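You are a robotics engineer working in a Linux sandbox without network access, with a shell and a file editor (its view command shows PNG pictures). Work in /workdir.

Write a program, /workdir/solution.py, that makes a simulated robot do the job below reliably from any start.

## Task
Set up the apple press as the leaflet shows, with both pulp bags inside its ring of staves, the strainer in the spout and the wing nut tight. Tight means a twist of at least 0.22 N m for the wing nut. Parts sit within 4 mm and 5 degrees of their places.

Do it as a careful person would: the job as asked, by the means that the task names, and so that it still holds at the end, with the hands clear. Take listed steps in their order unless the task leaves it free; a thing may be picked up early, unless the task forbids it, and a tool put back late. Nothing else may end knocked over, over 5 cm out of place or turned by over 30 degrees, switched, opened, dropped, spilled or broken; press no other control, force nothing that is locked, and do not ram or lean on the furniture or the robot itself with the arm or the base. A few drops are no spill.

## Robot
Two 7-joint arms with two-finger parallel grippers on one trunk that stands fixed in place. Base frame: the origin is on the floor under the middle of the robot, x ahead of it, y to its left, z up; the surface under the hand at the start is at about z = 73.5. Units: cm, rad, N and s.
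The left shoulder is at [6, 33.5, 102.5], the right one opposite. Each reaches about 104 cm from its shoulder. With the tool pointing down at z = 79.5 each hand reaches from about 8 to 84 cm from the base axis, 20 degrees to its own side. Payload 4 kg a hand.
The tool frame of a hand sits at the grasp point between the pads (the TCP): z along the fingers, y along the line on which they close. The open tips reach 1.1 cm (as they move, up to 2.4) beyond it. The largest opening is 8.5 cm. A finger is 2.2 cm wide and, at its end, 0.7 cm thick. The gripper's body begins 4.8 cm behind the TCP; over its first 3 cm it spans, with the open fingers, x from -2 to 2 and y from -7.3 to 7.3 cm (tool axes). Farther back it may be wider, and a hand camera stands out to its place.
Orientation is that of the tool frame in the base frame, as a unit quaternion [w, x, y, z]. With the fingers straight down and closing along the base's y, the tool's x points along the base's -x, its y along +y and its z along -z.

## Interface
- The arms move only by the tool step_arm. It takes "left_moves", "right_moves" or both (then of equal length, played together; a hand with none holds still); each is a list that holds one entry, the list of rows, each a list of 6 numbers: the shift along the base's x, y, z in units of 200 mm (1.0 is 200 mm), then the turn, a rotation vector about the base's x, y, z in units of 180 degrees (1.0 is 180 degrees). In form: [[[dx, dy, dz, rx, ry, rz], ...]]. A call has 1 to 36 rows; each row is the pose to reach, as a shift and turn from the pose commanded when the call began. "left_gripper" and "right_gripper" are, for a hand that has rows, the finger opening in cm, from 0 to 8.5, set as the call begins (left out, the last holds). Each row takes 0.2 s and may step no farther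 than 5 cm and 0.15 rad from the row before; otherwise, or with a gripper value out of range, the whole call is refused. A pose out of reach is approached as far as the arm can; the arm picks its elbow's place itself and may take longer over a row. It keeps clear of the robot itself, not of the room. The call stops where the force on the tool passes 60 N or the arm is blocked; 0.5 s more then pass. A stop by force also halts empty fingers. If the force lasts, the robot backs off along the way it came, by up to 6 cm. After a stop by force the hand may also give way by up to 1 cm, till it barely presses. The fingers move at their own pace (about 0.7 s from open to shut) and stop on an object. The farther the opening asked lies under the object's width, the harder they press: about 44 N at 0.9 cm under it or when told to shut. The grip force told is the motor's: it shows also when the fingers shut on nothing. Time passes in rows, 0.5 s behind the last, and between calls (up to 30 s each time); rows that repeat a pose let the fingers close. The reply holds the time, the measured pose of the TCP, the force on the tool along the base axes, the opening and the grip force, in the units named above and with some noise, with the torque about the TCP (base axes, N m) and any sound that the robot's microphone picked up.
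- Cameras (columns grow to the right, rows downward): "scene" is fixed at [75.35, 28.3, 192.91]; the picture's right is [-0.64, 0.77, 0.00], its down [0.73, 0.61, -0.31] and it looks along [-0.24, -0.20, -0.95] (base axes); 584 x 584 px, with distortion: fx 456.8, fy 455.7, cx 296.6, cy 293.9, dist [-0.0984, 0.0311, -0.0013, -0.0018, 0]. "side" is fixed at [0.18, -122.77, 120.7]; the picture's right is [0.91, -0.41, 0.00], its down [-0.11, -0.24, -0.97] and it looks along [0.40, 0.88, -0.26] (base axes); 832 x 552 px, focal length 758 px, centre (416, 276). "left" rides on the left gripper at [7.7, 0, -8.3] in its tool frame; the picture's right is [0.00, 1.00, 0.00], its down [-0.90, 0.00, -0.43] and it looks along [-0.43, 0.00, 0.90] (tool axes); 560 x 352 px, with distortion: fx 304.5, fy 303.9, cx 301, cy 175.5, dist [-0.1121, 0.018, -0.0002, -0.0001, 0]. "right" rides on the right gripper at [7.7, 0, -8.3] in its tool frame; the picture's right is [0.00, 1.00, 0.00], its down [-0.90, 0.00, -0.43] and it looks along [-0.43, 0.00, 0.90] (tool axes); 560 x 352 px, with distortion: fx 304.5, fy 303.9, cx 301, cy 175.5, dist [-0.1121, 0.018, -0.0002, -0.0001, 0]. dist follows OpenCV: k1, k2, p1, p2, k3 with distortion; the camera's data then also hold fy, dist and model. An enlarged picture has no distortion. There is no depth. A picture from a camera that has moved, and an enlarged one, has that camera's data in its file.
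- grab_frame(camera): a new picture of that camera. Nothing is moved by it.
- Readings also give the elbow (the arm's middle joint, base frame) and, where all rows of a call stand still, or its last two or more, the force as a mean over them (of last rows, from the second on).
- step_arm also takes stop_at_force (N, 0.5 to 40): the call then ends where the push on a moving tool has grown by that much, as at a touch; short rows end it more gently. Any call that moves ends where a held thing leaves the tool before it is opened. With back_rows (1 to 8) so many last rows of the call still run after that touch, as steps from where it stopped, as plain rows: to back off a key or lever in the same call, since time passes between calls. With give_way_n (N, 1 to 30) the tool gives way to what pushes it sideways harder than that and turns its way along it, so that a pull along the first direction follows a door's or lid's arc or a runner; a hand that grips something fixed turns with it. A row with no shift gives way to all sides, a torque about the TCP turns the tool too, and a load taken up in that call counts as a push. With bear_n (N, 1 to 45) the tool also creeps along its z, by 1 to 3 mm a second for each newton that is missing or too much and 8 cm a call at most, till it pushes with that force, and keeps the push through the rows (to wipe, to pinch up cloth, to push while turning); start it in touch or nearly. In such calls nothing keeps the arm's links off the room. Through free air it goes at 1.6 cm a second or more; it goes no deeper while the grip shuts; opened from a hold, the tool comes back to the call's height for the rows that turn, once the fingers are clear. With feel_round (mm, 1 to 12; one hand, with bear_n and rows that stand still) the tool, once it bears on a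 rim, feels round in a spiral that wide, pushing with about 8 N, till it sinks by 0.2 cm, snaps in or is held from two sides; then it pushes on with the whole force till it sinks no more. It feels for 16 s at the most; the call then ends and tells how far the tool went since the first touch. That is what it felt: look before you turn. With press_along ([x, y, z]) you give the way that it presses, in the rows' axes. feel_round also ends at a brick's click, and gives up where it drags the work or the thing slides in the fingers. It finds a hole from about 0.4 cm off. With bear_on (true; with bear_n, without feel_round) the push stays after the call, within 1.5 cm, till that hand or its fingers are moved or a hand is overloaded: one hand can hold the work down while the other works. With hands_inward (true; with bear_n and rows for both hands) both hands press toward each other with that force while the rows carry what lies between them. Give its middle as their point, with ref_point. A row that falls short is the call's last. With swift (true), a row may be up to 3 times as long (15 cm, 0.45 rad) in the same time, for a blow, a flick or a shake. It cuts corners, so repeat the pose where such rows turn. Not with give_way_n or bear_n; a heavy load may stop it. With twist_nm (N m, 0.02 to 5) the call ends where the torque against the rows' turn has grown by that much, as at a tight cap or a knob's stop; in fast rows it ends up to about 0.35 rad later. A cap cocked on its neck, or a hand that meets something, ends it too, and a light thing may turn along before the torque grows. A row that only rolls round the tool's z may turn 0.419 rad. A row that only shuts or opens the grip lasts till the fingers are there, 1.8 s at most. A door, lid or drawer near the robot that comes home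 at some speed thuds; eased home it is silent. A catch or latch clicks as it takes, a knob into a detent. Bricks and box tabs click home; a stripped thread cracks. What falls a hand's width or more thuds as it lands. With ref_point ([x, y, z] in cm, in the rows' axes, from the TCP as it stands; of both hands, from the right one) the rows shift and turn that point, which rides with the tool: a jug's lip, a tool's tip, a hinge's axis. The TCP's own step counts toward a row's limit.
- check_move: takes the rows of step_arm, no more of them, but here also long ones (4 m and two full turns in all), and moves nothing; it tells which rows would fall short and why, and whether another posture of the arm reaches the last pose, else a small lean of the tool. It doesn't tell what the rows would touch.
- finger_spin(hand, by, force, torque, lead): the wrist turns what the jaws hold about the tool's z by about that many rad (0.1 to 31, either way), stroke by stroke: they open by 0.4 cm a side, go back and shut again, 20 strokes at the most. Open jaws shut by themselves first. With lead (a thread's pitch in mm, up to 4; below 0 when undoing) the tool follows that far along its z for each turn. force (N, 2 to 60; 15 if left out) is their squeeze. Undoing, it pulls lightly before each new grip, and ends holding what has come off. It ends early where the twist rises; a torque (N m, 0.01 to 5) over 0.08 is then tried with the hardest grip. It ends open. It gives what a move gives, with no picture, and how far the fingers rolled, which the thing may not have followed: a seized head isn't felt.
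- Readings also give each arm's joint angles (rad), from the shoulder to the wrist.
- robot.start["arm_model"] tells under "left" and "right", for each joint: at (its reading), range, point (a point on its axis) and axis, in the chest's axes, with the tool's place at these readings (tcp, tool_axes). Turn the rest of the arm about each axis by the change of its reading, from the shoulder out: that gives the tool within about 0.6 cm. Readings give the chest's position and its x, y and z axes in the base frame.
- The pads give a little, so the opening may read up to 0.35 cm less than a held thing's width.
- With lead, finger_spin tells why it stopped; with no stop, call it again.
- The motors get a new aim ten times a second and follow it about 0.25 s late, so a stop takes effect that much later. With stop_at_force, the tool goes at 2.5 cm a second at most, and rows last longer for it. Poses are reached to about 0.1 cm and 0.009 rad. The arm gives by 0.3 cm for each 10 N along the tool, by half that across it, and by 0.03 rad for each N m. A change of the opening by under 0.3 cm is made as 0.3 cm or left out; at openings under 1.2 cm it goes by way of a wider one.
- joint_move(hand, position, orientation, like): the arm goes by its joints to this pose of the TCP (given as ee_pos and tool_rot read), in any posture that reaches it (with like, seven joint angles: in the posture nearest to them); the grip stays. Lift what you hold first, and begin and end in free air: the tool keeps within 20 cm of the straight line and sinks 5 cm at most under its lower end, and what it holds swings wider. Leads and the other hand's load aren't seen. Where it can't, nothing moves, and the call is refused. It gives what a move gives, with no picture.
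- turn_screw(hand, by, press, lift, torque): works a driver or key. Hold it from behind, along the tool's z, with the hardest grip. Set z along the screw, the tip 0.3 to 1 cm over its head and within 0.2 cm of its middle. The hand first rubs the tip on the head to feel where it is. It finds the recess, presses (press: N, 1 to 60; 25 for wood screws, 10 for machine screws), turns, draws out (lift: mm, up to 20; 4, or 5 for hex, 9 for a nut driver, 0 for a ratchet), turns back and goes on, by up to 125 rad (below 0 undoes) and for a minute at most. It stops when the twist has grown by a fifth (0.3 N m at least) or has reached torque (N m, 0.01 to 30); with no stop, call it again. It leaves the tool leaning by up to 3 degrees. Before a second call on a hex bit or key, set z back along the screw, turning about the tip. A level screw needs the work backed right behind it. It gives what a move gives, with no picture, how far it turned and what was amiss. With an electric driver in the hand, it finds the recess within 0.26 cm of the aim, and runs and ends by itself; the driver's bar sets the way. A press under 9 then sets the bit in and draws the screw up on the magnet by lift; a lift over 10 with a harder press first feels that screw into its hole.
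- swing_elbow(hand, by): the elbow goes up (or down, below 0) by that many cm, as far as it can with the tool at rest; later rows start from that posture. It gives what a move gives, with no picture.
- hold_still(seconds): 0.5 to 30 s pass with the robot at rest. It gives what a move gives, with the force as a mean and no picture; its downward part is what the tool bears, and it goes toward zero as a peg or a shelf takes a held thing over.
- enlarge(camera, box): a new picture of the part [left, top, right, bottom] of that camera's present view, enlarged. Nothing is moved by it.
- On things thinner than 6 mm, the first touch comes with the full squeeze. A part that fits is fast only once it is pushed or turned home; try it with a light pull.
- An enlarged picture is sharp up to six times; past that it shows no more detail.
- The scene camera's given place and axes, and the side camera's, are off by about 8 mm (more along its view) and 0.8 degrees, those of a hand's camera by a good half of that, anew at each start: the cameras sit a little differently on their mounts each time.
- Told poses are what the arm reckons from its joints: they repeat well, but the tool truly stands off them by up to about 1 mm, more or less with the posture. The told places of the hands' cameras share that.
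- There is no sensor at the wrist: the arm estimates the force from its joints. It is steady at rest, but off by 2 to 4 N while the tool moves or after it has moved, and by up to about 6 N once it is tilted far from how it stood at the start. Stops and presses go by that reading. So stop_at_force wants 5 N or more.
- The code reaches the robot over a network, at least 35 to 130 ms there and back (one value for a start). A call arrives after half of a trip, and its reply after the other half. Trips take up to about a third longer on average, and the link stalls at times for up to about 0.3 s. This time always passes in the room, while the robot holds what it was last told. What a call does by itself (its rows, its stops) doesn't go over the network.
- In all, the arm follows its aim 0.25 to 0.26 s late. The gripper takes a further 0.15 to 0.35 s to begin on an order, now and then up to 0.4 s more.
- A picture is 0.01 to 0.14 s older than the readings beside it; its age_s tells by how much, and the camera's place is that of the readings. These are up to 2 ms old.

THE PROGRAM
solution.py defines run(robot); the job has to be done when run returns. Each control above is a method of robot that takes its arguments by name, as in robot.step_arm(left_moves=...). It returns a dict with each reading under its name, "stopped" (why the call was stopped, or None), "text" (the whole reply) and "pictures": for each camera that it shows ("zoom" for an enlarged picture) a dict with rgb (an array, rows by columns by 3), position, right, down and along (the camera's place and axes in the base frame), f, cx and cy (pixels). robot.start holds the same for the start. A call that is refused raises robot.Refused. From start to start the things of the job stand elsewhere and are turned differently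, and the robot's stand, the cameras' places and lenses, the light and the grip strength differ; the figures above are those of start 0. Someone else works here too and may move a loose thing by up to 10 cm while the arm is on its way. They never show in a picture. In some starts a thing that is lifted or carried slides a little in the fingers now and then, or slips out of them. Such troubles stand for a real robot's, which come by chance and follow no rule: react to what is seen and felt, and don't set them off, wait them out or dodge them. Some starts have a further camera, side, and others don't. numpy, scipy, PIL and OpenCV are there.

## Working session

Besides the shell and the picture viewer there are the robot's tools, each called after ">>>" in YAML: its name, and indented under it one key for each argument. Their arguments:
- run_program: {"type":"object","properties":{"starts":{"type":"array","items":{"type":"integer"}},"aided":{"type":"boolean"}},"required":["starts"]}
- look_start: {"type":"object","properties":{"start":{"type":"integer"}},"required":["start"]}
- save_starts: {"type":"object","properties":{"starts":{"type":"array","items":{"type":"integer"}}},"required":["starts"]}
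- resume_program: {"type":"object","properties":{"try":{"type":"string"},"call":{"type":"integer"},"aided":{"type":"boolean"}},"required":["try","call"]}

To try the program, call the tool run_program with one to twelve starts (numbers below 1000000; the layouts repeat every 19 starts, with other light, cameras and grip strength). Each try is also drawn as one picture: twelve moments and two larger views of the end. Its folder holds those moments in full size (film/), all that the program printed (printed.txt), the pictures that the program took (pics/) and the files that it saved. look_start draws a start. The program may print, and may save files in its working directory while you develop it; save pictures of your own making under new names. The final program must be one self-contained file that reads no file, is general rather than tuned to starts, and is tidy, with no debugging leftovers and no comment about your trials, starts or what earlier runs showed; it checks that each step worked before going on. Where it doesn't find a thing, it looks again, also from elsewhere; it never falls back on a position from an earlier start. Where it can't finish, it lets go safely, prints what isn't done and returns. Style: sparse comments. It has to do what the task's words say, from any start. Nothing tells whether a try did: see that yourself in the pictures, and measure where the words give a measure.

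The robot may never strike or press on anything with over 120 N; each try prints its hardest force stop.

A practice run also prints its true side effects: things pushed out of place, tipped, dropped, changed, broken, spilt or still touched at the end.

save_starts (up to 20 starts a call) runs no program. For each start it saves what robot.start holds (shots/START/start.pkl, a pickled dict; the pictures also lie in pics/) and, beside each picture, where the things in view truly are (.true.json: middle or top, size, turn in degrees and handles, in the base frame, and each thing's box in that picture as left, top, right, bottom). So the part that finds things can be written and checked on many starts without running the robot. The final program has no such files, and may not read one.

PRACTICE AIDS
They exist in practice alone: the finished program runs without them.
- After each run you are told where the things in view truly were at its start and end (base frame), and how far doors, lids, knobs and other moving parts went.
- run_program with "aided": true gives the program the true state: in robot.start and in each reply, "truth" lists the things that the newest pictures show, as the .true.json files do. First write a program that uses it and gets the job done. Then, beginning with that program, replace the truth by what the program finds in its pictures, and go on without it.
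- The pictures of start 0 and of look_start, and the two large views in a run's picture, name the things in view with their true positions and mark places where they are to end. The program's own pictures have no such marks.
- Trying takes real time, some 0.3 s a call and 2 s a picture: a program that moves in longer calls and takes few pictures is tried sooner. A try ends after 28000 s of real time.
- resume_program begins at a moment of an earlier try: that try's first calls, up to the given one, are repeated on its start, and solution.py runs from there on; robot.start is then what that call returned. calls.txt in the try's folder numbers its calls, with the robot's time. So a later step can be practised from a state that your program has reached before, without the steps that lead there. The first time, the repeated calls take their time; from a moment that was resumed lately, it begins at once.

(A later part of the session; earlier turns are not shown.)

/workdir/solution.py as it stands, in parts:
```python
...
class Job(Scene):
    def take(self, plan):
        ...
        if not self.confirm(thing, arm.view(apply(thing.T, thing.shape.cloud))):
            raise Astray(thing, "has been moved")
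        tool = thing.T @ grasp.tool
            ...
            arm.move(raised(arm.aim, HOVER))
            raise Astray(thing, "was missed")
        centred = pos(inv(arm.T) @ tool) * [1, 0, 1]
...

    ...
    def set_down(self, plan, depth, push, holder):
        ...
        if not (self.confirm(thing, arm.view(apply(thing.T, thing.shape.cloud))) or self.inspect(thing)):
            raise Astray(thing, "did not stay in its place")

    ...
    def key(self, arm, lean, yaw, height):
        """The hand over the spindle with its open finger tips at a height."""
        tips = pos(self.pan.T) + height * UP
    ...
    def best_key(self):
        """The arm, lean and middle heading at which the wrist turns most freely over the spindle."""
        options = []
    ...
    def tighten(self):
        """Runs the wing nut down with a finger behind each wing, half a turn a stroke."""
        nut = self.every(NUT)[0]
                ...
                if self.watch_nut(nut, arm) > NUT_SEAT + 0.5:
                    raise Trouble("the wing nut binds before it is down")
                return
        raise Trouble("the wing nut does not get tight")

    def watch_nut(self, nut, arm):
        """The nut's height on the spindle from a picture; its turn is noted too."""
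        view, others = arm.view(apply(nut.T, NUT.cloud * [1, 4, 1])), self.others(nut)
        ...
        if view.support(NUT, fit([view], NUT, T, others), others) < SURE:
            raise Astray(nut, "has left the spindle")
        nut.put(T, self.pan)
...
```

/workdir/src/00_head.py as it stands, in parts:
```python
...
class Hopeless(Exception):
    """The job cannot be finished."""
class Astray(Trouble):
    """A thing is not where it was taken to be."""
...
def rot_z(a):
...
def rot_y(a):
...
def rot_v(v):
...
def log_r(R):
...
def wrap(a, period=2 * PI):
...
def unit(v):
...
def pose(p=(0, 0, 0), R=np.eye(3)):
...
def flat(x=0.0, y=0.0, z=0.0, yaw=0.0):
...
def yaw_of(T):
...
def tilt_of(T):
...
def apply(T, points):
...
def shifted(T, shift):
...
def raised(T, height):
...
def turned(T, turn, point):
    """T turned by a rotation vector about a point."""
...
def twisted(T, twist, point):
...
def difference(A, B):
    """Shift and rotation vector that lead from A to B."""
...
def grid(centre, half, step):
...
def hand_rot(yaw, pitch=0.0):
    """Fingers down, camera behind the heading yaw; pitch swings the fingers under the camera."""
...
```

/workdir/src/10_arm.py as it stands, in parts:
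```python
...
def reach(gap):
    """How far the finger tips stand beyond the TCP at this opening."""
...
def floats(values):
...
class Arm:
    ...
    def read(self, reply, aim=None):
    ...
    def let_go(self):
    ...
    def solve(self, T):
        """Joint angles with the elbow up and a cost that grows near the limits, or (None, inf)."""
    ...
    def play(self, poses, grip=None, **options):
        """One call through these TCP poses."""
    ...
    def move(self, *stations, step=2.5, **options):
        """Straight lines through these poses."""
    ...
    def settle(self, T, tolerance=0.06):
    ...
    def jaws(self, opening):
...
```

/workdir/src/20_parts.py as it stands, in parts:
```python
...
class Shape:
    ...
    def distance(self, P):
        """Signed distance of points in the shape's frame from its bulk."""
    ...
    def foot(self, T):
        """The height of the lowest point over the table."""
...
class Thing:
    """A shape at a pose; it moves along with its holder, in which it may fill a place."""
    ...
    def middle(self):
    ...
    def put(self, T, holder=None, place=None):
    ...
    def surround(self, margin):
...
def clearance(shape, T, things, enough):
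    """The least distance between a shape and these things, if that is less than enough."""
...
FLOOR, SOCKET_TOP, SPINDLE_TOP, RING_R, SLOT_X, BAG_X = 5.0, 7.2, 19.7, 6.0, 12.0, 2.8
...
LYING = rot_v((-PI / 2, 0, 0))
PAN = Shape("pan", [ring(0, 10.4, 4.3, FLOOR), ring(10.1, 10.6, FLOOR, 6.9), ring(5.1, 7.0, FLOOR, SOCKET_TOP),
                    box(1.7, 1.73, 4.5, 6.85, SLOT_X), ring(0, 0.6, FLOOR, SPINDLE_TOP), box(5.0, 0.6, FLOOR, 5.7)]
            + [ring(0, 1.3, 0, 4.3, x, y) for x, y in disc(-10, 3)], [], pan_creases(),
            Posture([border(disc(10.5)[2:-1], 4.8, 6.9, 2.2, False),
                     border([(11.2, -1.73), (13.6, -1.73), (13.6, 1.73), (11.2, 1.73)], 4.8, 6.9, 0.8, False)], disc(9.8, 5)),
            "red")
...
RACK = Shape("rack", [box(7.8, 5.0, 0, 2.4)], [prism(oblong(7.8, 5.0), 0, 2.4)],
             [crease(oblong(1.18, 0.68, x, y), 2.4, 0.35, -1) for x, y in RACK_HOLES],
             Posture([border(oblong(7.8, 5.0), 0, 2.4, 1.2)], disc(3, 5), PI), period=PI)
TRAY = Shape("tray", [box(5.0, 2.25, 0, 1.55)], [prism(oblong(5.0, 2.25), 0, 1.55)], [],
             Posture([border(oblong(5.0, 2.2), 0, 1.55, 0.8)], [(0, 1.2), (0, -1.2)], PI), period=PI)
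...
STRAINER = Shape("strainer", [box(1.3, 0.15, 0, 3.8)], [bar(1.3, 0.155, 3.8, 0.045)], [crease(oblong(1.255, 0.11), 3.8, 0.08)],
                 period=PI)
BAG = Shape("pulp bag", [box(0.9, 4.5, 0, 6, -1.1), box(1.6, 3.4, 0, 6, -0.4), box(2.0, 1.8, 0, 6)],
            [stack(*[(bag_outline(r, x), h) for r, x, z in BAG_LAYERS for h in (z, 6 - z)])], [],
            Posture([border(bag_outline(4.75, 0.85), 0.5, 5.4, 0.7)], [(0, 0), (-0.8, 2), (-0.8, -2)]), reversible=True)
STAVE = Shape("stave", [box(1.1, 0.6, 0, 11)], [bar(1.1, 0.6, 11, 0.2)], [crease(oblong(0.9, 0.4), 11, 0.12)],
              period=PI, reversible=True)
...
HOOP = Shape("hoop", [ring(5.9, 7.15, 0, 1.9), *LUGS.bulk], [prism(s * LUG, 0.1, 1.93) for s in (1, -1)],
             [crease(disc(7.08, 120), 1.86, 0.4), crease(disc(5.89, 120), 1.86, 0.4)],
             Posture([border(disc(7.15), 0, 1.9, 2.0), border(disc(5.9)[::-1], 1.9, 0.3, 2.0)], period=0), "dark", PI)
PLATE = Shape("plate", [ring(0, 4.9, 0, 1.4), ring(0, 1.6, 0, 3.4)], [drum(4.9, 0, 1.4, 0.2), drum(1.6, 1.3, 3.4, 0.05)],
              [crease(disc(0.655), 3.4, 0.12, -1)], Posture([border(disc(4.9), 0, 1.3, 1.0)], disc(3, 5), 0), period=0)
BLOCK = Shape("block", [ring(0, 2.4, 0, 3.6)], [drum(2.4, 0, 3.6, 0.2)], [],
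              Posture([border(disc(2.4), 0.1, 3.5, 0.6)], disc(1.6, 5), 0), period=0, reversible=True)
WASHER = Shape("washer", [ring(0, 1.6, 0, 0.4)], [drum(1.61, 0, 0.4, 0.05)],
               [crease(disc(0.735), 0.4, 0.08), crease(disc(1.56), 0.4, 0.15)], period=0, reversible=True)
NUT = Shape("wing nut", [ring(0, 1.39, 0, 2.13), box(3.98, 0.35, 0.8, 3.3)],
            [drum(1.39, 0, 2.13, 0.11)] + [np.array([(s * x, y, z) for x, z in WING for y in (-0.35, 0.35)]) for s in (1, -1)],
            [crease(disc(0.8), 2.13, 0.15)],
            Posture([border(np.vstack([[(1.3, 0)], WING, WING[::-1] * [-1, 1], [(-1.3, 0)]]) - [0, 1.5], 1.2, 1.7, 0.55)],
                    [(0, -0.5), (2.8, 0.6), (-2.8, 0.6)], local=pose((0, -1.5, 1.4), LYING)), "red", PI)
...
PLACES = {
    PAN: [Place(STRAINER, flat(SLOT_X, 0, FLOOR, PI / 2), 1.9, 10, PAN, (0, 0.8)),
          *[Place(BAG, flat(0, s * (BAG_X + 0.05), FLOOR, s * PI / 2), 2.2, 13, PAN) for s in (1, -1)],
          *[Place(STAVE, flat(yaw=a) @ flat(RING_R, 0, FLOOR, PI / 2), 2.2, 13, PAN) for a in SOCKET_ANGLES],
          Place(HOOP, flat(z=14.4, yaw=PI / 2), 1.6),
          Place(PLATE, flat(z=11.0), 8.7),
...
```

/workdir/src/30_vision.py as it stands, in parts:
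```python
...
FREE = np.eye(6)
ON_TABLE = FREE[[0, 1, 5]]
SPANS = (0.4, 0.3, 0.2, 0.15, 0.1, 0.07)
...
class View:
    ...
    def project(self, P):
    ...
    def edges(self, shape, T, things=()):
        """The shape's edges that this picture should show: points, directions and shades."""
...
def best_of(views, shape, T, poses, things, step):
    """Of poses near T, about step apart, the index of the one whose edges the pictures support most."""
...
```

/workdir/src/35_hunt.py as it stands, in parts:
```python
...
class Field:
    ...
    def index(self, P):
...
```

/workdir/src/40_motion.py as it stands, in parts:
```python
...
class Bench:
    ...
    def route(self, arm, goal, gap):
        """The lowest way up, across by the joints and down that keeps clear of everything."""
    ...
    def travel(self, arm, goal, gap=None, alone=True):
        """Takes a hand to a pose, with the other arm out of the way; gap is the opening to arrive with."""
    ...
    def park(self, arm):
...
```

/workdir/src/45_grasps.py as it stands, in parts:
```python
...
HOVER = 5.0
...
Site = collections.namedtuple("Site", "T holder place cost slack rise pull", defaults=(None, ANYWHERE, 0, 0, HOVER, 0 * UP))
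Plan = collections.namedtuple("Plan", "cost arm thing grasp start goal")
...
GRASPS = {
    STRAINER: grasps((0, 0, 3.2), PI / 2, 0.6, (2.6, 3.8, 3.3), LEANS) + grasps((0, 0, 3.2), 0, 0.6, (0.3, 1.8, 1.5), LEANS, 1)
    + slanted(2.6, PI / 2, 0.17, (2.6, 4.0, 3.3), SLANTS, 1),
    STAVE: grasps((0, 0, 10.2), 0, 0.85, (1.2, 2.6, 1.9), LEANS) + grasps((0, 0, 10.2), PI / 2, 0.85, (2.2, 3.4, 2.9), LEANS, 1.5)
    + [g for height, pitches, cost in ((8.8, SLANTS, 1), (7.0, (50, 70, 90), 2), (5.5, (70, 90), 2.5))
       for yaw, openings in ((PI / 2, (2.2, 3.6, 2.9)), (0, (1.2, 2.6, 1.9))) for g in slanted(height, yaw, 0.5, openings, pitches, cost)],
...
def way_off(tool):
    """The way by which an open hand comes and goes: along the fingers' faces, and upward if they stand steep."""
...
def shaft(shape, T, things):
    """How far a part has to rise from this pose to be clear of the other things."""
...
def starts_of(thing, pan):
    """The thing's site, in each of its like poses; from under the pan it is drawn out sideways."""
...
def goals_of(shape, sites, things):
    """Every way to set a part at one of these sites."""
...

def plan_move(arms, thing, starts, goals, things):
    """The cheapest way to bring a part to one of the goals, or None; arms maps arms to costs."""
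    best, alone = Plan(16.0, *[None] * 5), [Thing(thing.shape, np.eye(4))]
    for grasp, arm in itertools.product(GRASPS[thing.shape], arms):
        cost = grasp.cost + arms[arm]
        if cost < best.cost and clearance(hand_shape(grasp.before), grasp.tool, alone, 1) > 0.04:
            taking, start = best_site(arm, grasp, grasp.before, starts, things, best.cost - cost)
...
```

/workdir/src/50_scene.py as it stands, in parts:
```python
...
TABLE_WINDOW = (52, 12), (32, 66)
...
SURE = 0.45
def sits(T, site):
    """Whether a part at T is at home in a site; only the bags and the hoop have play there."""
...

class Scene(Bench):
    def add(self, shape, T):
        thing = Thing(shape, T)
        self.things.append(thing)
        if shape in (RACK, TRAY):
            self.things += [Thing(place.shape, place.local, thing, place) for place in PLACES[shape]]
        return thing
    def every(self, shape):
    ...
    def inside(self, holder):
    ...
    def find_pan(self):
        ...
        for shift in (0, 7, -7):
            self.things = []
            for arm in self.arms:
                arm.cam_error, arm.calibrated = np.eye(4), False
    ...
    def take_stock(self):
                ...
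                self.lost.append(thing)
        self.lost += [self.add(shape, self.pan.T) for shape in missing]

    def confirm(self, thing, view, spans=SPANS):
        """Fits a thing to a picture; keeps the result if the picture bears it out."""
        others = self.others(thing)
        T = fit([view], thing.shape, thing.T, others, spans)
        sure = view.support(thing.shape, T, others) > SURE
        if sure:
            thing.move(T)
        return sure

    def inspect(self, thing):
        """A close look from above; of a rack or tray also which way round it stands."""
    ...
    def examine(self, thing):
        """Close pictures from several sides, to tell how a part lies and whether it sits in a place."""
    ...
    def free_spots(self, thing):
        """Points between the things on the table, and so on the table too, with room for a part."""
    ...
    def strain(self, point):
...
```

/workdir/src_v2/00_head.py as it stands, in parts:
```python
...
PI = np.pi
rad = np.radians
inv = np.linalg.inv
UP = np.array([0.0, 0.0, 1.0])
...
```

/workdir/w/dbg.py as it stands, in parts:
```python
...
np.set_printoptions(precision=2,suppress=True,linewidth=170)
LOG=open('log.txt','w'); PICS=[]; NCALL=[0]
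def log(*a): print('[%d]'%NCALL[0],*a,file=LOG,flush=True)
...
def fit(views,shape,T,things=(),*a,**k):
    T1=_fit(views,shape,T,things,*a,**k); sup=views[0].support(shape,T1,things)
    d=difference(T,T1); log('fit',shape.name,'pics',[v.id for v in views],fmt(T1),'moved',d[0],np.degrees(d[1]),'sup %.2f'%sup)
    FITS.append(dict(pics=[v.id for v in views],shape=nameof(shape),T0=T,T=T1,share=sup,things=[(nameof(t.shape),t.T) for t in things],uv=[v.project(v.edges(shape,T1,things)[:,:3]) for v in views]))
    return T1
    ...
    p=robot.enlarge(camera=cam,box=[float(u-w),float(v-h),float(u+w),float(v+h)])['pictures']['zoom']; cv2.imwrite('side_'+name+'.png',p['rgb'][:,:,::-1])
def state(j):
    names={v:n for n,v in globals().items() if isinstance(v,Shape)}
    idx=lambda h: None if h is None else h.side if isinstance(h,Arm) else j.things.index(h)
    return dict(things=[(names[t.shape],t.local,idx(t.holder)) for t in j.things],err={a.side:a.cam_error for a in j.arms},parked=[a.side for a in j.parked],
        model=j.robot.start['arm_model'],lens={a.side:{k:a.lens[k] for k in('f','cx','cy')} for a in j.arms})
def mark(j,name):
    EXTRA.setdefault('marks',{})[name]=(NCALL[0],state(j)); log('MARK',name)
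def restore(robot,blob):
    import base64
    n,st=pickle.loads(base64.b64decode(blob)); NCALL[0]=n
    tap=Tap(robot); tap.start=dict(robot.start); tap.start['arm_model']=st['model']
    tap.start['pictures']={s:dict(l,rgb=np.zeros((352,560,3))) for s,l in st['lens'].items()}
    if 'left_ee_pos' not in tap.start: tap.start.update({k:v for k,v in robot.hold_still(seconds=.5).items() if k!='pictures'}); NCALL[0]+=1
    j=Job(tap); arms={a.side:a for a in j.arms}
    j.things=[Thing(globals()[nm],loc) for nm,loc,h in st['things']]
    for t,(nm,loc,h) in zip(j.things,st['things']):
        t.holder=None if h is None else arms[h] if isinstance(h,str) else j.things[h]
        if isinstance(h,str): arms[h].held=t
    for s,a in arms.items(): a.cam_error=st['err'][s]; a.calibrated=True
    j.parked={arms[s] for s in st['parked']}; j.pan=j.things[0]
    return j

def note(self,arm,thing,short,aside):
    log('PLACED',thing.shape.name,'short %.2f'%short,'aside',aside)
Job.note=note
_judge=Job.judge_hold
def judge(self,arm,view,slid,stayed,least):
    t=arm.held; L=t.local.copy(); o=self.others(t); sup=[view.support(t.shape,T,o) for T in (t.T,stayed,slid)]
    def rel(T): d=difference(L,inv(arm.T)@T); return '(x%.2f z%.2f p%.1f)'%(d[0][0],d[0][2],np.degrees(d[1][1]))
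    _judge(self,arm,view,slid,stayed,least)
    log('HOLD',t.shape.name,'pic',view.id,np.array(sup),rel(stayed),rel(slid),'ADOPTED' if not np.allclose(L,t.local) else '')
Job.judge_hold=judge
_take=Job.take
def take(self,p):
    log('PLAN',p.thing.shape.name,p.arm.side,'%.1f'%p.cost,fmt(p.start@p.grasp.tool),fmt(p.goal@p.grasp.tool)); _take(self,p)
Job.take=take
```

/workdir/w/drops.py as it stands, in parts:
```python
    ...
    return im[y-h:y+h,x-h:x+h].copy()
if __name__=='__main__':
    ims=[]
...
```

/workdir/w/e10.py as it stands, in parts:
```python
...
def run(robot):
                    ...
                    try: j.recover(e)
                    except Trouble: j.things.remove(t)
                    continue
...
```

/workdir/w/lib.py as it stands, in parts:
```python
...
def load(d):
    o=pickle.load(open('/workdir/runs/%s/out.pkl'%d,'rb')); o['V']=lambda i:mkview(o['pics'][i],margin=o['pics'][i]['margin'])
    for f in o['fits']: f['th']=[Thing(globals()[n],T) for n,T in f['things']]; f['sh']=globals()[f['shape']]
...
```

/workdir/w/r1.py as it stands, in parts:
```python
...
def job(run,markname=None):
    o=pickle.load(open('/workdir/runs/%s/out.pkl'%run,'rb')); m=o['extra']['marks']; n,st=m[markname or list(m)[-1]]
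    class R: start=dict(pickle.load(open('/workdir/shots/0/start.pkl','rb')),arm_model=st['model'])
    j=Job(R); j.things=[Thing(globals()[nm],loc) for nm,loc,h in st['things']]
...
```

```bash
cd /workdir; python - <<'E'
p='src/50_scene.py'; s=open(p).read()
s=s.replace('''class Scene(Bench):
''','''class Scene(Bench):
    def __init__(self, robot):
        super().__init__(robot)
        self.pan = self.outline = None

''')
s=s.replace('''        self.lost += [self.add(shape, self.pan.T) for shape in missing]
''','''        self.outline = cv2.convexHull(np.array([t.T[:2, 3] for t in self.others()], np.float32))
        self.lost += [self.add(shape, self.pan.T) for shape in missing]
''')
s=s.replace("            self.things = []\n","            self.things, self.lost = [], []\n")
s=s.replace('''        others = self.others(thing)
        outline = np.array([t.middle[:2] for t in others] + self.stock, np.float32)
        points = [xy for xy in grid(*TABLE_WINDOW, 2.0) if cv2.pointPolygonTest(cv2.convexHull(outline), floats(xy), True) > 2]
        points = np.c_[points, np.full(len(points), TABLE)]
        room = np.min([t.shape.distance(apply(inv(t.T), points + z * UP)) for t in others for z in (1, 5)], axis=0) - thing.shape.radius
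''','''        points = np.array([(*xy, TABLE) for xy in grid(*TABLE_WINDOW, 2.0) if cv2.pointPolygonTest(self.outline, floats(xy), True) > 2])
        room = np.min([t.shape.distance(apply(inv(t.T), points + z * UP)) for t in self.others(thing) for z in (1, 5)], axis=0)
        room -= thing.shape.radius
''')
open(p,'w').write(s)
p='src/45_grasps.py'; s=open(p).read()
s=s.replace('''def plan_move(arms, thing, starts, goals, things):
    """The cheapest way to bring a part to one of the goals, or None; arms maps arms to costs."""
    best, alone = Plan(16.0, *[None] * 5), [Thing(thing.shape, np.eye(4))]
    for grasp, arm in itertools.product(GRASPS[thing.shape], arms):
        cost = grasp.cost + arms[arm]
''','''def plan_move(holds, thing, starts, goals, things):
    """The cheapest way to bring a part to one of the goals, or None; holds lists (arm, grasp, cost)."""
    best, alone = Plan(16.0, *[None] * 5), [Thing(thing.shape, np.eye(4))]
    for arm, grasp, cost in holds:
''')
open(p,'w').write(s)
E
cat > src/60_job.py <<'E'


# ---------------------------------------------------------------- moving a part

NUDGES = [(0, 0), (0, 0), (0.2, 0), (-0.2, 0), (0, 0.15), (0, -0.15)]
HOLDS = np.array(list(itertools.product(np.arange(-0.45, 1.6, 0.15), np.arange(-0.6, 0.61, 0.15), rad(np.arange(-20, 21)), [0])))


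class Mover(Scene):
    def __init__(self, robot):
        super().__init__(robot)
        self.plan, self.failed = None, collections.Counter()

    def carry(self, plan):
        self.plan = plan
        self.failed[plan.arm, id(plan.grasp)] += 1
        self.take(plan.arm, plan.thing, plan.grasp, plan.start)
        self.set_down(plan.arm, plan.grasp, plan.goal, abs(plan.goal.T[2, 2] - plan.start.T[2, 2]) > 0.02)
        self.failed.clear()

    def take(self, arm, thing, grasp, site):
        thing.move(site.T)
        way = way_off(site.T @ grasp.tool)
        self.travel(arm, shifted(site.T @ grasp.tool, site.pull + HOVER * way), grasp.before)
        if not self.confirm(thing, arm.view(thing.surround(0))):
            raise Astray(thing, "has been moved")
        tool = thing.T @ grasp.tool
        approach = [shifted(tool, site.pull + d * way) for d in (HOVER, HOVER - 1, 0.5)]
        arm.move(*approach[1:], tool, stop_at_force=9)
        if not arm.stopped:
            arm.settle(tool, 0.08)
            arm.jaws(max(0, grasp.width - 1.5))
        if abs(arm.gap - grasp.width) > min(0.35, 0.6 * grasp.width):
            arm.jaws(grasp.before)
            arm.move(*approach[::-1])
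            raise Astray(thing, "was missed")
        centred = pos(inv(arm.T) @ tool) * [1, 0, 1]
        thing.put(arm.T @ shifted(inv(grasp.tool), centred), arm)
        arm.held, arm.held_gap = thing, arm.gap
        arm.move(*[shifted(arm.aim, site.pull + h * UP) for h in (0.5, HOVER)], step=1.2)

    def check_hold(self, arm, view, shaken):
        """Takes note of how the held part has slid down, slid across or turned between the pads."""
        thing, others, closing = arm.held, self.others(arm.held), arm.T[:3, 1]
        pads, down = apply(arm.T, [0, 0, reach(arm.gap) - 0.8]), unit(closing[2] * closing - UP)
        ways = np.block([[np.array([down, np.cross(down, closing)]), np.zeros((2, 3))], [np.zeros((2, 3)), np.array([closing, UP])]])
        swivel = rad(4 if thing.shape is BAG else 0.01)
        loose = np.array([0.4, 0.3, rad(10), swivel])
        firm = loose if shaken or thing.shape is BAG else np.array([0.4, 0.06, rad(0.7), swivel])
        slid = HOLDS[best_of([view], thing.shape, thing.T, [twisted(thing.T, x @ ways, pads) for x in HOLDS], others, 0.15)]
        fits = [fit([view], thing.shape, thing.T, others, SPANS[2:], sizes[:, None] * ways, pads, start / sizes)
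                for sizes, start in ((firm, 0), (loose, slid))]
        support = [view.support(thing.shape, T, others) for T in fits]
        self.note("HOLD", arm, view, fits, support)
        if max(support) > SURE:
            thing.move(fits[int(support[1] > support[0] + 0.12)])

    def offset_of(self, site, view):
        """How far from its reckoned place the picture shows a site."""
        landmark, holder = site.place.landmark, site.holder
        if landmark:
            others = self.others(holder)
            seen = fit([view], landmark, holder.T, others, SPANS[3:], ON_TABLE[:2])
            support = view.support(landmark, seen, others)
            if support > SURE:
                return pos(seen) - pos(holder.T)
            if support < 0.2 and landmark is holder.shape:
                raise Astray(holder, "has been moved")
        return np.zeros(3)

    def lower(self, arm, site, shaken, nudge):
        """Sights the held part over a site and lowers it by feel; returns how far it stays above."""
        thing, place, goal = arm.held, site.place, raised(site.T, site.slack)
        rim = apply(site.T, thing.shape.cloud * [1.5, 1.5, 0]) + place.depth * UP
        view = arm.view(np.vstack([thing.surround(0), rim]))
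        self.check_hold(arm, view, shaken)
        self.offset = self.offset_of(site, view)
        tool = shifted(goal @ inv(thing.local), self.offset + rot_z(yaw_of(arm.T)) @ [*nudge, 0])
        entry = raised(tool, max(place.depth - site.slack, 0) + 0.6)
        arm.move(*[shifted(entry, site.pull + h * UP) for h in (site.rise - place.depth - 0.6, 0)], entry, stop_at_force=9)
        if not arm.stopped:
            arm.settle(entry)
            arm.move(raised(tool, -0.7), step=(place.depth + 1.3) / 28, stop_at_force=place.push)
        self.note("LOWERED", arm, site)
        return thing.T[2, 3] - goal[2, 3]

    def set_down(self, arm, grasp, site, shaken, anyhow=False):
        """Brings the held part into a site, lets go and looks whether it stays."""
        thing, depth = arm.held, site.place.depth - site.slack
        above = shifted(site.T, site.pull + (site.slack + site.rise) * UP)
        self.travel(arm, above @ inv(thing.local))
        for attempt, nudge in enumerate(NUDGES):
            short = self.lower(arm, site, shaken or attempt > 0, nudge)
            if short < min(0.6, 0.45 * depth) or attempt > 0 and (short < depth - 0.9 or anyhow):
                break
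            arm.move(raised(arm.aim, site.rise - short), step=1.2)
        else:
            raise Astray(site.holder or self.pan, "does not take the %s" % thing.shape.name)
        arm.let_go().put(site.T, site.holder, site.holder and site.place)
        arm.jaws(grasp.after)
        arm.move(*[shifted(arm.aim, site.pull + d * way_off(arm.aim)) for d in (0.5, HOVER)], step=1.2)
        if self.confirm(thing, arm.view(thing.surround(0))) or self.inspect(thing):
            if not site.holder or sits(shifted(thing.T, -self.offset), site):
                return
        raise Astray(thing, "did not stay in its place")

    def put_back(self):
        plan = self.plan
        start = plan.start._replace(rise=shaft(plan.thing.shape, shifted(plan.start.T, plan.start.pull), self.others(plan.thing)) + 2)
        self.set_down(plan.arm, plan.grasp, start, True, True)

    def detours(self, thing):
        """Lists of sites from which a part may be easier to take, the best kind first."""
        shape = thing.shape
        spots = [flat(*point, yaw) for point in self.free_spots(thing) for yaw in rad(np.arange(0, 360, 30))]

        def resting(turns):
            return [Site(raised(T, -shape.foot(T))) for T in (spot @ pose(R=R) for spot in spots for R in turns)]

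        yield self.sites(shape, RACK, TRAY)
        if shape not in (STAVE, STRAINER):
            yield resting([np.eye(3)])
        if shape is BAG:
            yield resting([rot_v(rad(tilt) * rot_z(a)[0]) for a in rad([40, 140, 220, 320]) for tilt in (26, 33)])
        if shape in (STAVE, STRAINER, NUT, BAG):
            yield resting([rot_y(-PI / 2), rot_y(PI / 2)] if shape is BAG else [LYING, LYING @ rot_z(PI / 2)][:1 + (shape is STAVE)])

    def plan_for(self, thing, goals):
        others = self.others(thing)
        holds = [(arm, grasp, grasp.cost + 0.3 * (arm in self.parked) + 1.5 * self.failed[arm, id(grasp)])
                 for grasp in GRASPS[thing.shape] for arm in self.arms]
        return plan_move(holds, thing, starts_of(thing, self.pan), goals, others)

    def plan_next(self, shape, seats):
        """The best way to bring on a part of this shape: strays first, far seats and far staves before near ones."""
        parts = sorted((t for t in self.every(shape) if t.holder is not self.pan), key=lambda t: -self.strain(t.middle))
        seats = sorted(seats, key=lambda seat: -self.strain(pos(seat.T)))
        for group in ([t for t in parts if not t.holder], [t for t in parts if t.holder]):
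            strays = [t for t in self.inside(None) if t not in group and t is not self.pan]
            free = [seat for seat in seats if clearance(shape, seat.T, strays, 0.2) > 0.1]
            goals = goals_of(shape, [seat._replace(cost=min(1.5 * k, 3)) for k, seat in enumerate(free)], self.others(*group))
            plans = {}
            for thing in group:
                source = thing.holder or thing
                plans[source] = plans.get(source) or self.plan_for(thing, goals)
            if any(plans.values()):
                return min(filter(None, plans.values()), key=lambda plan: plan.cost)
            for thing in group:
                for sites in self.detours(thing):
                    plan = self.plan_for(thing, goals_of(shape, sites, self.others(thing)))
                    if plan:
                        return plan
        raise Hopeless("there is no way to bring the %s to its place" % shape.name)


# ---------------------------------------------------------------- the job

ORDER = (STRAINER, BAG, STAVE, HOOP, PLATE, BLOCK, WASHER, NUT)
NUT_SEAT, KEY_GAP, TWIST = 18.33, 4.6, 0.45
MOST_STEPS = 80


class Job(Mover):
    def __init__(self, robot):
        super().__init__(robot)
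        self.tight, self.troubles = False, (Trouble, robot.Refused)

    def key(self, arm, lean, yaw, height):
        """The hand over the spindle with its open finger tips at a height."""
        tips = pos(self.pan.T) + height * UP
        T = pose(tips + reach(KEY_GAP) * UP, hand_rot(yaw))
        return turned(T, lean * unit(np.cross(UP, arm.shoulder - tips)), tips + 0.7 * UP)

    def best_key(self):
        """The arm, lean and middle heading at which the wrist turns most freely over the spindle."""
        options = []
        for arm, lean, yaw in itertools.product(self.arms, rad([0, 4, 8, 12]), rad(np.arange(0, 360, 10))):
            q, cost = arm.solve(self.key(arm, lean, yaw, SPINDLE_TOP + 4.5))
            if q is not None:
                options.append((cost + 6 * lean + abs(q[6]) + 0.3 * (arm in self.parked), arm, lean, yaw))
        if not options:
            raise Hopeless("the wing nut is out of reach")
        return min(options, key=lambda o: o[0])[1:]

    def watch_nut(self, nut, arm):
        """The nut's height on the spindle from a picture; its turn is noted too."""
        view, others = arm.view(apply(nut.T, NUT.cloud * [1, 4, 1])), self.others(nut)
        T = flat(*pos(self.pan.T)[:2], nut.T[2, 3], yaw_of(nut.T))
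        poses = [T @ flat(z=z, yaw=a) for a in rad(np.arange(-30, 31, 1.5)) for z in (-0.3, -0.1, 0.1)]
        T = fit([view], NUT, poses[best_of([view], NUT, T, poses, others, 0.2)], others, freedom=FREE[[2, 5]])
        if view.support(NUT, fit([view], NUT, T, others), others) < SURE:
            raise Astray(nut, "has left the spindle")
        nut.move(T)
        return float(np.clip(T[2, 3] - TABLE, NUT_SEAT, SPINDLE_TOP))

    def tighten(self):
        """Runs the wing nut down with a finger behind each wing, half a turn a stroke."""
        nut = self.every(NUT)[0]
        arm, lean, heading = self.best_key()
        end, height = heading - rad(95), SPINDLE_TOP - 0.32
        key = functools.partial(self.key, arm, lean)

        def roll(start, stop, level, step):
            return [key(yaw, level) for yaw in np.linspace(start, stop, int(abs(stop - start) / step) + 2)[1:]]

        def twist_at(yaw):
            arm.play([key(yaw, height + 1.4)] * 4)
            return -arm.torque @ arm.T[:3, 2]

        self.travel(arm, key(heading, height + 4.4), KEY_GAP)
        for _ in range(24):
            height = self.watch_nut(nut, arm)
            start = end + rad(50) + (yaw_of(nut.T) - rad(32) - end - rad(50)) % PI
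            arm.move(key(heading, height + 4.4))
            arm.play(roll(heading, start, height + 4.4, 0.35))
            arm.move(key(start, height + 1.4), stop_at_force=8)
            heading = start
            if not arm.stopped:
                arm.play(roll(start, end, height + 1.4, 0.25) + [key(end, height + 1.4)], twist_nm=0.3)
                heading = end + wrap(-difference(key(end, 0), arm.T)[1] @ arm.T[:3, 2] - 2) + 2
                nut.move(flat(*pos(nut.T), min(heading + rad(55), start + rad(32))))
            tight = False
            if arm.stopped and heading != start:
                arm.move(key(heading + rad(14), height + 1.4))
                free = np.mean([twist_at(heading + rad(a)) for a in (11, 9)])
                for heading in heading + rad(np.arange(6, -30, -1.5)):
                    tight = twist_at(heading) - free > TWIST
                    if tight:
                        break
                nut.move(flat(*pos(nut.T), heading + rad(57)))
            heading += rad(12)
            for _ in range(2):
                arm.move(key(heading, height + 1.4), key(heading, height + 4.4))
                if not arm.stopped:
                    break
            if tight:
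                if self.watch_nut(nut, arm) > NUT_SEAT + 0.5:
                    raise Hopeless("the wing nut binds before it is down")
                self.tight = True
                return
        raise Hopeless("the wing nut does not get tight")

    def advance(self):
        """Does whatever is needed next."""
        if self.outline is None:
            self.take_stock()
        elif self.left.held or self.right.held:
            self.put_back()
        elif self.lost:
            self.locate(self.lost[0])
            del self.lost[0]
        else:
            shape = next((shape for shape in ORDER if self.sites(shape, PAN)), None)
            self.carry(self.plan_next(shape, self.sites(shape, PAN))) if shape else self.tighten()

    def work(self):
        for _ in range(MOST_STEPS):
            try:
                self.advance()
            except self.troubles as trouble:
                print("Trouble:", trouble)
                if isinstance(trouble, Astray) and trouble.thing not in self.lost:
                    self.lost.append(trouble.thing)
            if self.tight:
                return
        raise Hopeless("too much has gone wrong")

    def review(self):
        """A last look at the parts that could have shifted unseen."""
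        for thing in self.every(STRAINER) + self.every(HOOP):
            site = Site(self.pan.T @ thing.place.local, self.pan, thing.place)
            if not (self.inspect(thing) and sits(thing.T, site) or self.examine(thing) and thing.holder):
                thing.put(thing.T)

    def withdraw(self):
        if self.left.held or self.right.held:
            with contextlib.suppress(*self.troubles):
                self.put_back()
        for arm in self.arms:
            with contextlib.suppress(*self.troubles):
                self.park(arm)

    def undone(self):
        seated = [t.place for t in self.others() if t.holder is self.pan]
        empty = collections.Counter(place.shape.name for place in PLACES[PAN] if not any(place is p for p in seated))
        return ["%d x %s not in place" % (n, name) for name, n in empty.items()] + ["wing nut not tight"] * (not self.tight)


def run(robot):
    job = Job(robot)
    try:
        job.work()
        job.review()
    except (Hopeless, *job.troubles) as failure:
        print("Stopped:", failure)
    job.withdraw()
    print("Not done: " + "; ".join(job.undone()) if job.undone() else "The press is set up and its wing nut is tight.")
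E
python - <<'E'
p='/workdir/w/dbg.py'; s=open(p).read()
i=s.index('def state(j)')
s=s[:i]+'''def state(j):
    names={v:n for n,v in globals().items() if isinstance(v,Shape)}
    idx=lambda h: None if h is None else h.side if isinstance(h,Arm) else j.things.index(h)
    pl=lambda t: None if t.place is None else [p is t.place for p in PLACES[t.holder.shape]].index(True)
    return dict(things=[(names[t.shape],t.local,idx(t.holder),pl(t)) for t in j.things],err={a.side:a.cam_error for a in j.arms},parked=[a.side for a in j.parked],
        lost=[j.things.index(t) for t in j.lost],outline=j.outline,
        model=j.model,lens={a.side:{k:a.lens[k] for k in('f','cx','cy')} for a in j.arms})
def mark(j,name):
    EXTRA.setdefault('marks',{})[name]=(NCALL[0],state(j)); log('MARK',name)
def load_state(j,st):
    arms={a.side:a for a in j.arms}
    j.things=[Thing(globals()[nm],loc) for nm,loc,h,p in st['things']]
    for t,(nm,loc,h,p) in zip(j.things,st['things']):
        t.holder=None if h is None else arms[h] if isinstance(h,str) else j.things[h]
        if p is not None: t.place=PLACES[t.holder.shape][p]
        if isinstance(h,str): arms[h].held=t
    for s,a in arms.items(): a.cam_error=st['err'][s]; a.calibrated=True
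    j.parked={arms[s] for s in st['parked']}; j.pan=j.things[0]; j.lost=[j.things[i] for i in st['lost']]; j.outline=st['outline']
def restore(robot,blob):
    import base64
    n,st=pickle.loads(base64.b64decode(blob)); NCALL[0]=n
    tap=Tap(robot); tap.start=dict(robot.start); tap.start['arm_model']=st['model']
    tap.start['pictures']={s:dict(l,rgb=np.zeros((352,560,3))) for s,l in st['lens'].items()}
    if 'left_ee_pos' not in tap.start: tap.start.update({k:v for k,v in robot.hold_still(seconds=.5).items() if k!='pictures'}); NCALL[0]+=1
    j=Job(tap); load_state(j,st)
    return j
_jinit=Job.__init__
JOB=[None]
def jinit(self,robot): _jinit(self,robot); self.model=robot.start['arm_model']; self.robot=robot; JOB[0]=self
Job.__init__=jinit
def note(self,what,arm,*a):
    t=arm.held
    if what=='HOLD':
        view,fits,sup=a
        def rel(T):
            p=apply(arm.T,[0,0,reach(arm.gap)-.8]); M=T@inv(t.T); d=apply(M,p)-p; r=np.degrees(log_r(M[:3,:3]))
            return '(dz%.2f x%.2f p%.1f y%.1f)'%(d[2],d@np.cross(-UP,arm.T[:3,1]),r@arm.T[:3,1],r[2])
        log('HOLD',t.shape.name,'pic',view.id,np.array(sup),rel(fits[0]),rel(fits[1]),'SLID' if sup[1]>sup[0]+.12 else '')
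    else: log(what,t.shape.name,'short %.2f'%(t.T[2,3]-a[0].T[2,3]-a[0].slack),'offset',self.offset)
Mover.note=note
def where(s): return (s.holder.shape.name if s.holder else 'table')
_carry=Mover.carry
def carry(self,p):
    mark(self,'c%d'%NCALL[0])
    log('PLAN',p.thing.shape.name,p.arm.side,'cost %.1f'%p.cost,'w',p.grasp.width,'g',[g is p.grasp for g in GRASPS[p.thing.shape]].index(True),where(p.start),fmt(p.start.T@p.grasp.tool),'pull',p.start.pull[:2],'->',where(p.goal),fmt(p.goal.T@p.grasp.tool),'slack',p.goal.slack); _carry(self,p)
Mover.carry=carry
_locate=Scene.locate
def locate(self,t):
    mark(self,'l%d'%NCALL[0]); log('LOCATE',t.shape.name,fmt(t.T)); _locate(self,t); log('LOCATED',t.shape.name,fmt(t.T),t.middle,where(t))
Scene.locate=locate
_ff=fit_freely
def fit_freely(views,shape,T,things):
    QUIET[0]=True
    try: r=_ff(views,shape,T,things)
    finally: QUIET[0]=False
    log('free',shape.name,[v.id for v in views],'%.2f'%r[0],apply(r[1],shape.middle),'tilt %.0f'%np.degrees(tilt_of(r[1])))
    FITS.append(dict(pics=[v.id for v in views],shape=nameof(shape),T0=T,T=r[1],share=r[0],free=True,things=[(nameof(t.shape),t.T) for t in things],uv=[v.project(v.edges(shape,r[1],things)[:,:3]) for v in views]))
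    return r
import builtins,traceback
def print(*a,**k):
    if k.get('file'): return builtins.print(*a,**k)
    log('PRINT',*a); builtins.print('[%d]'%NCALL[0],*a)
_run=run
def guarded(f,*a):
    t0=_time.process_time()
    try: f(*a)
    except Exception as e: log('FAILED',traceback.format_exc()); print('FAILED',repr(e)[:150])
    finally: log('cpu',_time.process_time()-t0); dump()
def finish(j):
    try: j.work(); j.review()
    except (Hopeless,*j.troubles) as e: print('Stopped:',e)
    j.withdraw(); print(j.undone() or 'done'); side(j.robot,'end',pos(j.pan.T)+11*UP,12)
'''
s=s.replace("FITS=[]\n","FITS=[]; QUIET=[False]\n").replace("    T1=_fit(views,shape,T,things,*a,**k); sup","    T1=_fit(views,shape,T,things,*a,**k)\n    if QUIET[0]: return T1\n    sup")
open(p,'w').write(s)
E
cat > w/e11.py <<'E'
def run(robot): guarded(lambda: finish(Job(Tap(robot))))
E
cat > w/p2.py <<'E'
from lib import *
import sys
exec(open('/workdir/w/dbg.py').read().replace("open('log.txt','w')","open('/tmp/log.txt','w')"))
def job_from(run,markname='stock'):
    o=pickle.load(open(glob.glob('/workdir/runs/%s/out.pkl'%run)[0],'rb')); n,st=o['extra']['marks'][markname]
    class R:
        start=pickle.load(open('/workdir/shots/0/start.pkl','rb')); Refused=KeyError
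    R.start['arm_model']=st['model']
    j=Job(R)
    if 'lost' in st: load_state(j,st); return j
    for nm,loc,h in st['things']:
        if h is None: j.add(globals()[nm],loc)
    j.pan=j.things[0]; j.outline=cv2.convexHull(np.array([t.T[:2, 3] for t in j.others()], np.float32))
    return j
def lean(T): return 180-np.degrees(tilt_of(T))
def step(j,shape,quiet=False):
    t=time.time(); p=j.plan_next(shape,j.sites(shape,PAN)); t1=time.time(); a=p.arm
    a.gap=p.grasp.width; a.T=a.aim=shifted(p.start.T@p.grasp.tool,p.start.pull+5*UP); a.q=a.solve(a.T)[0]; a.held=p.thing; p.thing.holder=a; p.thing.place=None; p.thing.local=inv(p.grasp.tool)
    try: up,down,q=j.route(a,raised(p.goal.T,p.goal.rise+p.goal.slack)@p.grasp.tool,a.gap); lev=up[-1][2,3]
    except Trouble: lev=-1
    a.let_go().put(p.goal.T,p.goal.holder,p.goal.holder and p.goal.place)
    txt='%s %s c%.1f w%.1f lean %.0f>%.0f %s%s%s lev %.0f %.1fs'%(shape.name[:5],a.side[0],p.cost,p.grasp.width,lean(p.start.T@p.grasp.tool),lean(p.goal.T@p.grasp.tool),where(p.goal),' slack' if p.goal.slack else '',' pull' if p.start.pull.any() else '',lev,t1-t)
    return p,txt
if __name__=='__main__':
  for r in sys.argv[1:]:
    j=job_from(r)
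    for shape in ORDER:
        while j.sites(shape,PAN): builtins.print(step(j,shape)[1])
E
ls runs | tr '\n' ' '; cd w; python p2.py '018*38'
```

```text
002_start0 003_start0 004_start0 005_start0 006_start19 006_start20 006_start21 006_start22 006_start24 006_start25 006_start26 006_start28 006_start30 006_start32 006_start34 006_start35 007_start0 008_start0 009_start0 010_start0 011_start0 012_start0 013_start0 014_start0 015_start0 016_start0 017_start0 018_start0 018_start20 018_start21 018_start22 018_start23 018_start24 018_start25 018_start26 018_start27 018_start28 018_start29 018_start30 019_start38 019_start39 019_start40 019_start41 019_start42 019_start43 019_start44 019_start45 019_start46 019_start47 019_start48 019_start49 Traceback (most recent call last):
  File "/workdir/w/p2.py", line 26, in <module>
    j=job_from(r)
  File "/workdir/w/p2.py", line 5, in job_from
    o=pickle.load(open(glob.glob('/workdir/runs/%s/out.pkl'%run)[0],'rb')); n,st=o['extra']['marks'][markname]
                       ~~~~~~~~~~~~~~~~~~~~~~~~~~~~~~~~~~~~~~~~~^^^
IndexError: list index out of range
```

```bash
cd /workdir/w; python p2.py '019*38'; for r in 39 40 41 43 44 45 46 47 48 49; do python p2.py "019*$r" | grep -v '^stave . c[01]' | cut -c1-60 | tr '\n' '|'; echo; done
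```

```text
< truncated: earlier output is in /tmp/bash_jobs.1000/7d0169d34aaa/stdout >
12>12 table lev 88 0.3s|pulp  l c0.2 w3.9 lean 12>12 table lev 88 0.3s|pulp  l c0.2 w3.9 lean 12>12 table lev 88 0.3s|pulp  l c0.2 w3.9 lean 12>12 table lev 88 0.3s|pulp  l c0.2 w3.9 lean 12>12 table lev 88 0.3s|pulp  l c0.2 w3.9 lean 12>12 table lev 88 0.3s|pulp  l c0.2 w3.9 lean 12>12 table lev 88 0.3s|pulp  l c0.2 w3.9 lean 12>12 table lev 88 0.3s|pulp  l c0.2 w3.9 lean 12>12 table lev 88 0.3s|pulp  l c0.2 w3.9 lean 12>12 table lev 88 0.3s|pulp  l c0.2 w3.9 lean 12>12 table lev 88 0.3s|pulp  l c0.2 w3.9 lean 12>12 table lev 88 0.3s|pulp  l c0.2 w3.9 lean 12>12 table lev 88 0.3s|pulp  l c0.2 w3.9 lean 12>12 table lev 88 0.3s|pulp  l c0.2 w3.9 lean 12>12 table lev 88 0.3s|pulp  l c0.2 w3.9 lean 12>12 table lev 88 0.3s|pulp  l c0.2 w3.9 lean 12>12 table lev 88 0.3s|pulp  l c0.2 w3.9 lean 12>12 table lev 88 0.3s|pulp  l c0.2 w3.9 lean 12>12 table lev 88 0.3s|pulp  l c0.2 w3.9 lean 12>12 table lev 88 0.3s|pulp  l c0.2 w3.9 lean 12>12 table lev 88 0.3s|pulp  l c0.2 w3.9 lean 12>12 table lev 88 0.3s|pulp  l c0.2 w3.9 lean 12>12 table lev 88 0.3s|pulp  l c0.2 w3.9 lean 12>12 table lev 88 0.3s|pulp  l c0.2 w3.9 lean 12>12 table lev 88 0.3s|pulp  l c0.2 w3.9 lean 12>12 table lev 88 0.3s|pulp  l c0.2 w3.9 lean 12>12 table lev 88 0.3s|pulp  l c0.2 w3.9 lean 12>12 table lev 88 0.3s|pulp  l c0.2 w3.9 lean 12>12 table lev 88 0.3s|pulp  l c0.2 w3.9 lean 12>12 table lev 88 0.3s|pulp  l c0.2 w3.9 lean 12>12 table lev 88 0.3s|pulp  l c0.2 w3.9 lean 12>12 table lev 88 0.3s|pulp  l c0.2 w3.9 lean 12>12 table lev 88 0.3s|pulp  l c0.2 w3.9 lean 12>12 table lev 88 0.3s|pulp  l c0.2 w3.9 lean 12>12 table lev 88 0.3s|pulp  l c0.2 w3.9 lean 12>12 table lev 88 0.3s|pulp  l c0.2 w3.9 lean 12>12 table lev 88 0.3s|pulp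  l c0.2 w3.9 lean 12>12 table lev 88 0.3s|pulp  l c0.2 w3.9 lean 12>12 table lev 88 0.3s|pulp  l c0.2 w3.9 lean 12>12 table lev 88 0.3s|pulp  l c0.2 w3.9 lean 12>12 table lev 88 0.3s|pulp  l c0.2 w3.9 lean 12>12 table lev 88 0.3s|pulp  l c0.2 w3.9 lean 12>12 table lev 88 0.3s|pulp  l c0.2 w3.9 lean 12>12 table lev 88 0.3s|pulp  l c0.2 w3.9 lean 12>12 table lev 88 0.3s|pulp  l c0.2 w3.9 lean 12>12 table lev 88 0.3s|pulp  l c0.2 w3.9 lean 12>12 table lev 88 0.3s|pulp  l c0.2 w3.9 lean 12>12 table lev 88 0.3s|pulp  l c0.2 w3.9 lean 12>12 table lev 88 0.3s|pulp  l c0.2 w3.9 lean 12>12 table lev 88 0.3s|pulp  l c0.2 w3.9 lean 12>12 table lev 88 0.3s|pulp  l c0.2 w3.9 lean 12>12 table lev 88 0.3s|pulp  l c0.2 w3.9 lean 12>12 table lev 88 0.3s|pulp  l c0.2 w3.9 lean 12>12 table lev 88 0.3s|pulp  l c0.2 w3.9 lean 12>12 table lev 88 0.3s|pulp  l c0.2 w3.9 lean 12>12 table lev 88 0.3s|pulp  l c0.2 w3.9 lean 12>12 table lev 88 0.3s|pulp  l c0.2 w3.9 lean 12>12 table lev 88 0.3s|pulp  l c0.2 w3.9 lean 12>12 table lev 88 0.3s|pulp  l c0.2 w3.9 lean 12>12 table lev 88 0.3s|pulp  l c0.2 w3.9 lean 12>12 table lev 88 0.3s|pulp  l c0.2 w3.9 lean 12>12 table lev 88 0.3s|pulp  l c0.2 w3.9 lean 12>12 table lev 88 0.3s|pulp  l c0.2 w3.9 lean 12>12 table lev 88 0.3s|pulp  l c0.2 w3.9 lean 12>12 table lev 88 0.3s|pulp  l c0.2 w3.9 lean 12>12 table lev 88 0.3s|pulp  l c0.2 w3.9 lean 12>12 table lev 88 0.3s|pulp  l c0.2 w3.9 lean 12>12 table lev 88 0.3s|pulp  l c0.2 w3.9 lean 12>12 table lev 88 0.3s|pulp  l c0.2 w3.9 lean 12>12 table lev 88 0.3s|pulp  l c0.2 w3.9 lean 12>12 table lev 88 0.3s|pulp  l c0.2 w3.9 lean 12>12 table lev 88 0.3s|pulp  l c0.2 w3.9 lean 12>12 table lev 88 0.3s|pulp  l c0.2 w3.9 lean 12>12 table lev 88 0.3s|pulp  l c0.2 w3.9 lean 12>12 table lev 88 0.3s|pulp  l c0.2 w3.9 lean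 12>12 table lev 88 0.3s|pulp  l c0.2 w3.9 lean 12>12 table lev 88 0.3s|pulp  l c0.2 w3.9 lean 12>12 table lev 88 0.3s|pulp  l c0.2 w3.9 lean 12>12 table lev 88 0.3s|pulp  l c0.2 w3.9 lean 12>12 table lev 88 0.3s|pulp  l c0.2 w3.9 lean 12>12 table lev 88 0.3s|pulp  l c0.2 w3.9 lean 12>12 table lev 88 0.3s|pulp  l c0.2 w3.9 lean 12>12 table lev 88 0.3s|pulp  l c0.2 w3.9 lean 12>12 table lev 88 0.3s|pulp  l c0.2 w3.9 lean 12>12 table lev 88 0.3s|pulp  l c0.2 w3.9 lean 12>12
Still running in the background as job /tmp/bash_jobs.1000/7d0169d34aaa (pid 5799).
```

```bash
kill -- -$(cat /tmp/bash_jobs.1000/7d0169d34aaa/pid); head -24 /tmp/bash_jobs.1000/7d0169d34aaa/stdout | cut -c1-90; cd /workdir/w; sed -i 's/        while j.sites(shape,PAN): builtins.print(step(j,shape)\[1\])/        for _ in j.sites(shape,PAN): builtins.print(step(j,shape)[1])/' p2.py
```

```text
strai r c0.0 w2.6 lean 0>0 pan lev 87 0.1s
pulp  r c1.6 w3.9 lean 20>20 pan lev 106 0.8s
pulp  l c2.1 w3.9 lean 20>20 pan lev 106 0.2s
stave r c0.5 w1.2 lean 10>10 pan lev 100 0.4s
stave l c0.5 w1.2 lean 10>10 pan lev 106 0.4s
stave r c0.4 w1.2 lean 10>10 pan lev 106 0.4s
stave l c0.4 w1.2 lean 10>10 pan lev 106 0.3s
stave r c0.4 w1.2 lean 0>0 pan lev 106 0.4s
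stave l c0.4 w1.2 lean 0>0 pan lev 106 0.3s
stave r c0.4 w1.2 lean 0>0 pan lev 106 0.3s
stave l c0.4 w1.2 lean 0>0 pan lev 112 0.2s
stave l c0.4 w1.2 lean 0>0 pan lev 106 0.2s
stave l c0.4 w1.2 lean 0>0 pan lev 109 0.2s
stave l c0.4 w1.2 lean 0>0 pan lev 106 0.2s
stave l c0.4 w1.2 lean 0>0 pan lev 106 0.1s
hoop r c0.3 w1.4 lean 0>0 pan lev 102 0.1s
plate l c0.8 w3.2 lean 0>0 pan lev 104 0.7s
block l c0.0 w4.8 lean 0>0 pan lev 100 0.0s
washe r c1.5 w3.2 lean 0>0 pan slack lev 98 2.2s
wing  l c2.4 w8.0 lean 20>70 pan lev 98 0.1s
strai l c0.4 w2.6 lean 10>10 pan lev 87 0.1s|pulp  l c3.1 w3.9 lean 20>20 pan lev 106 0.3s
```

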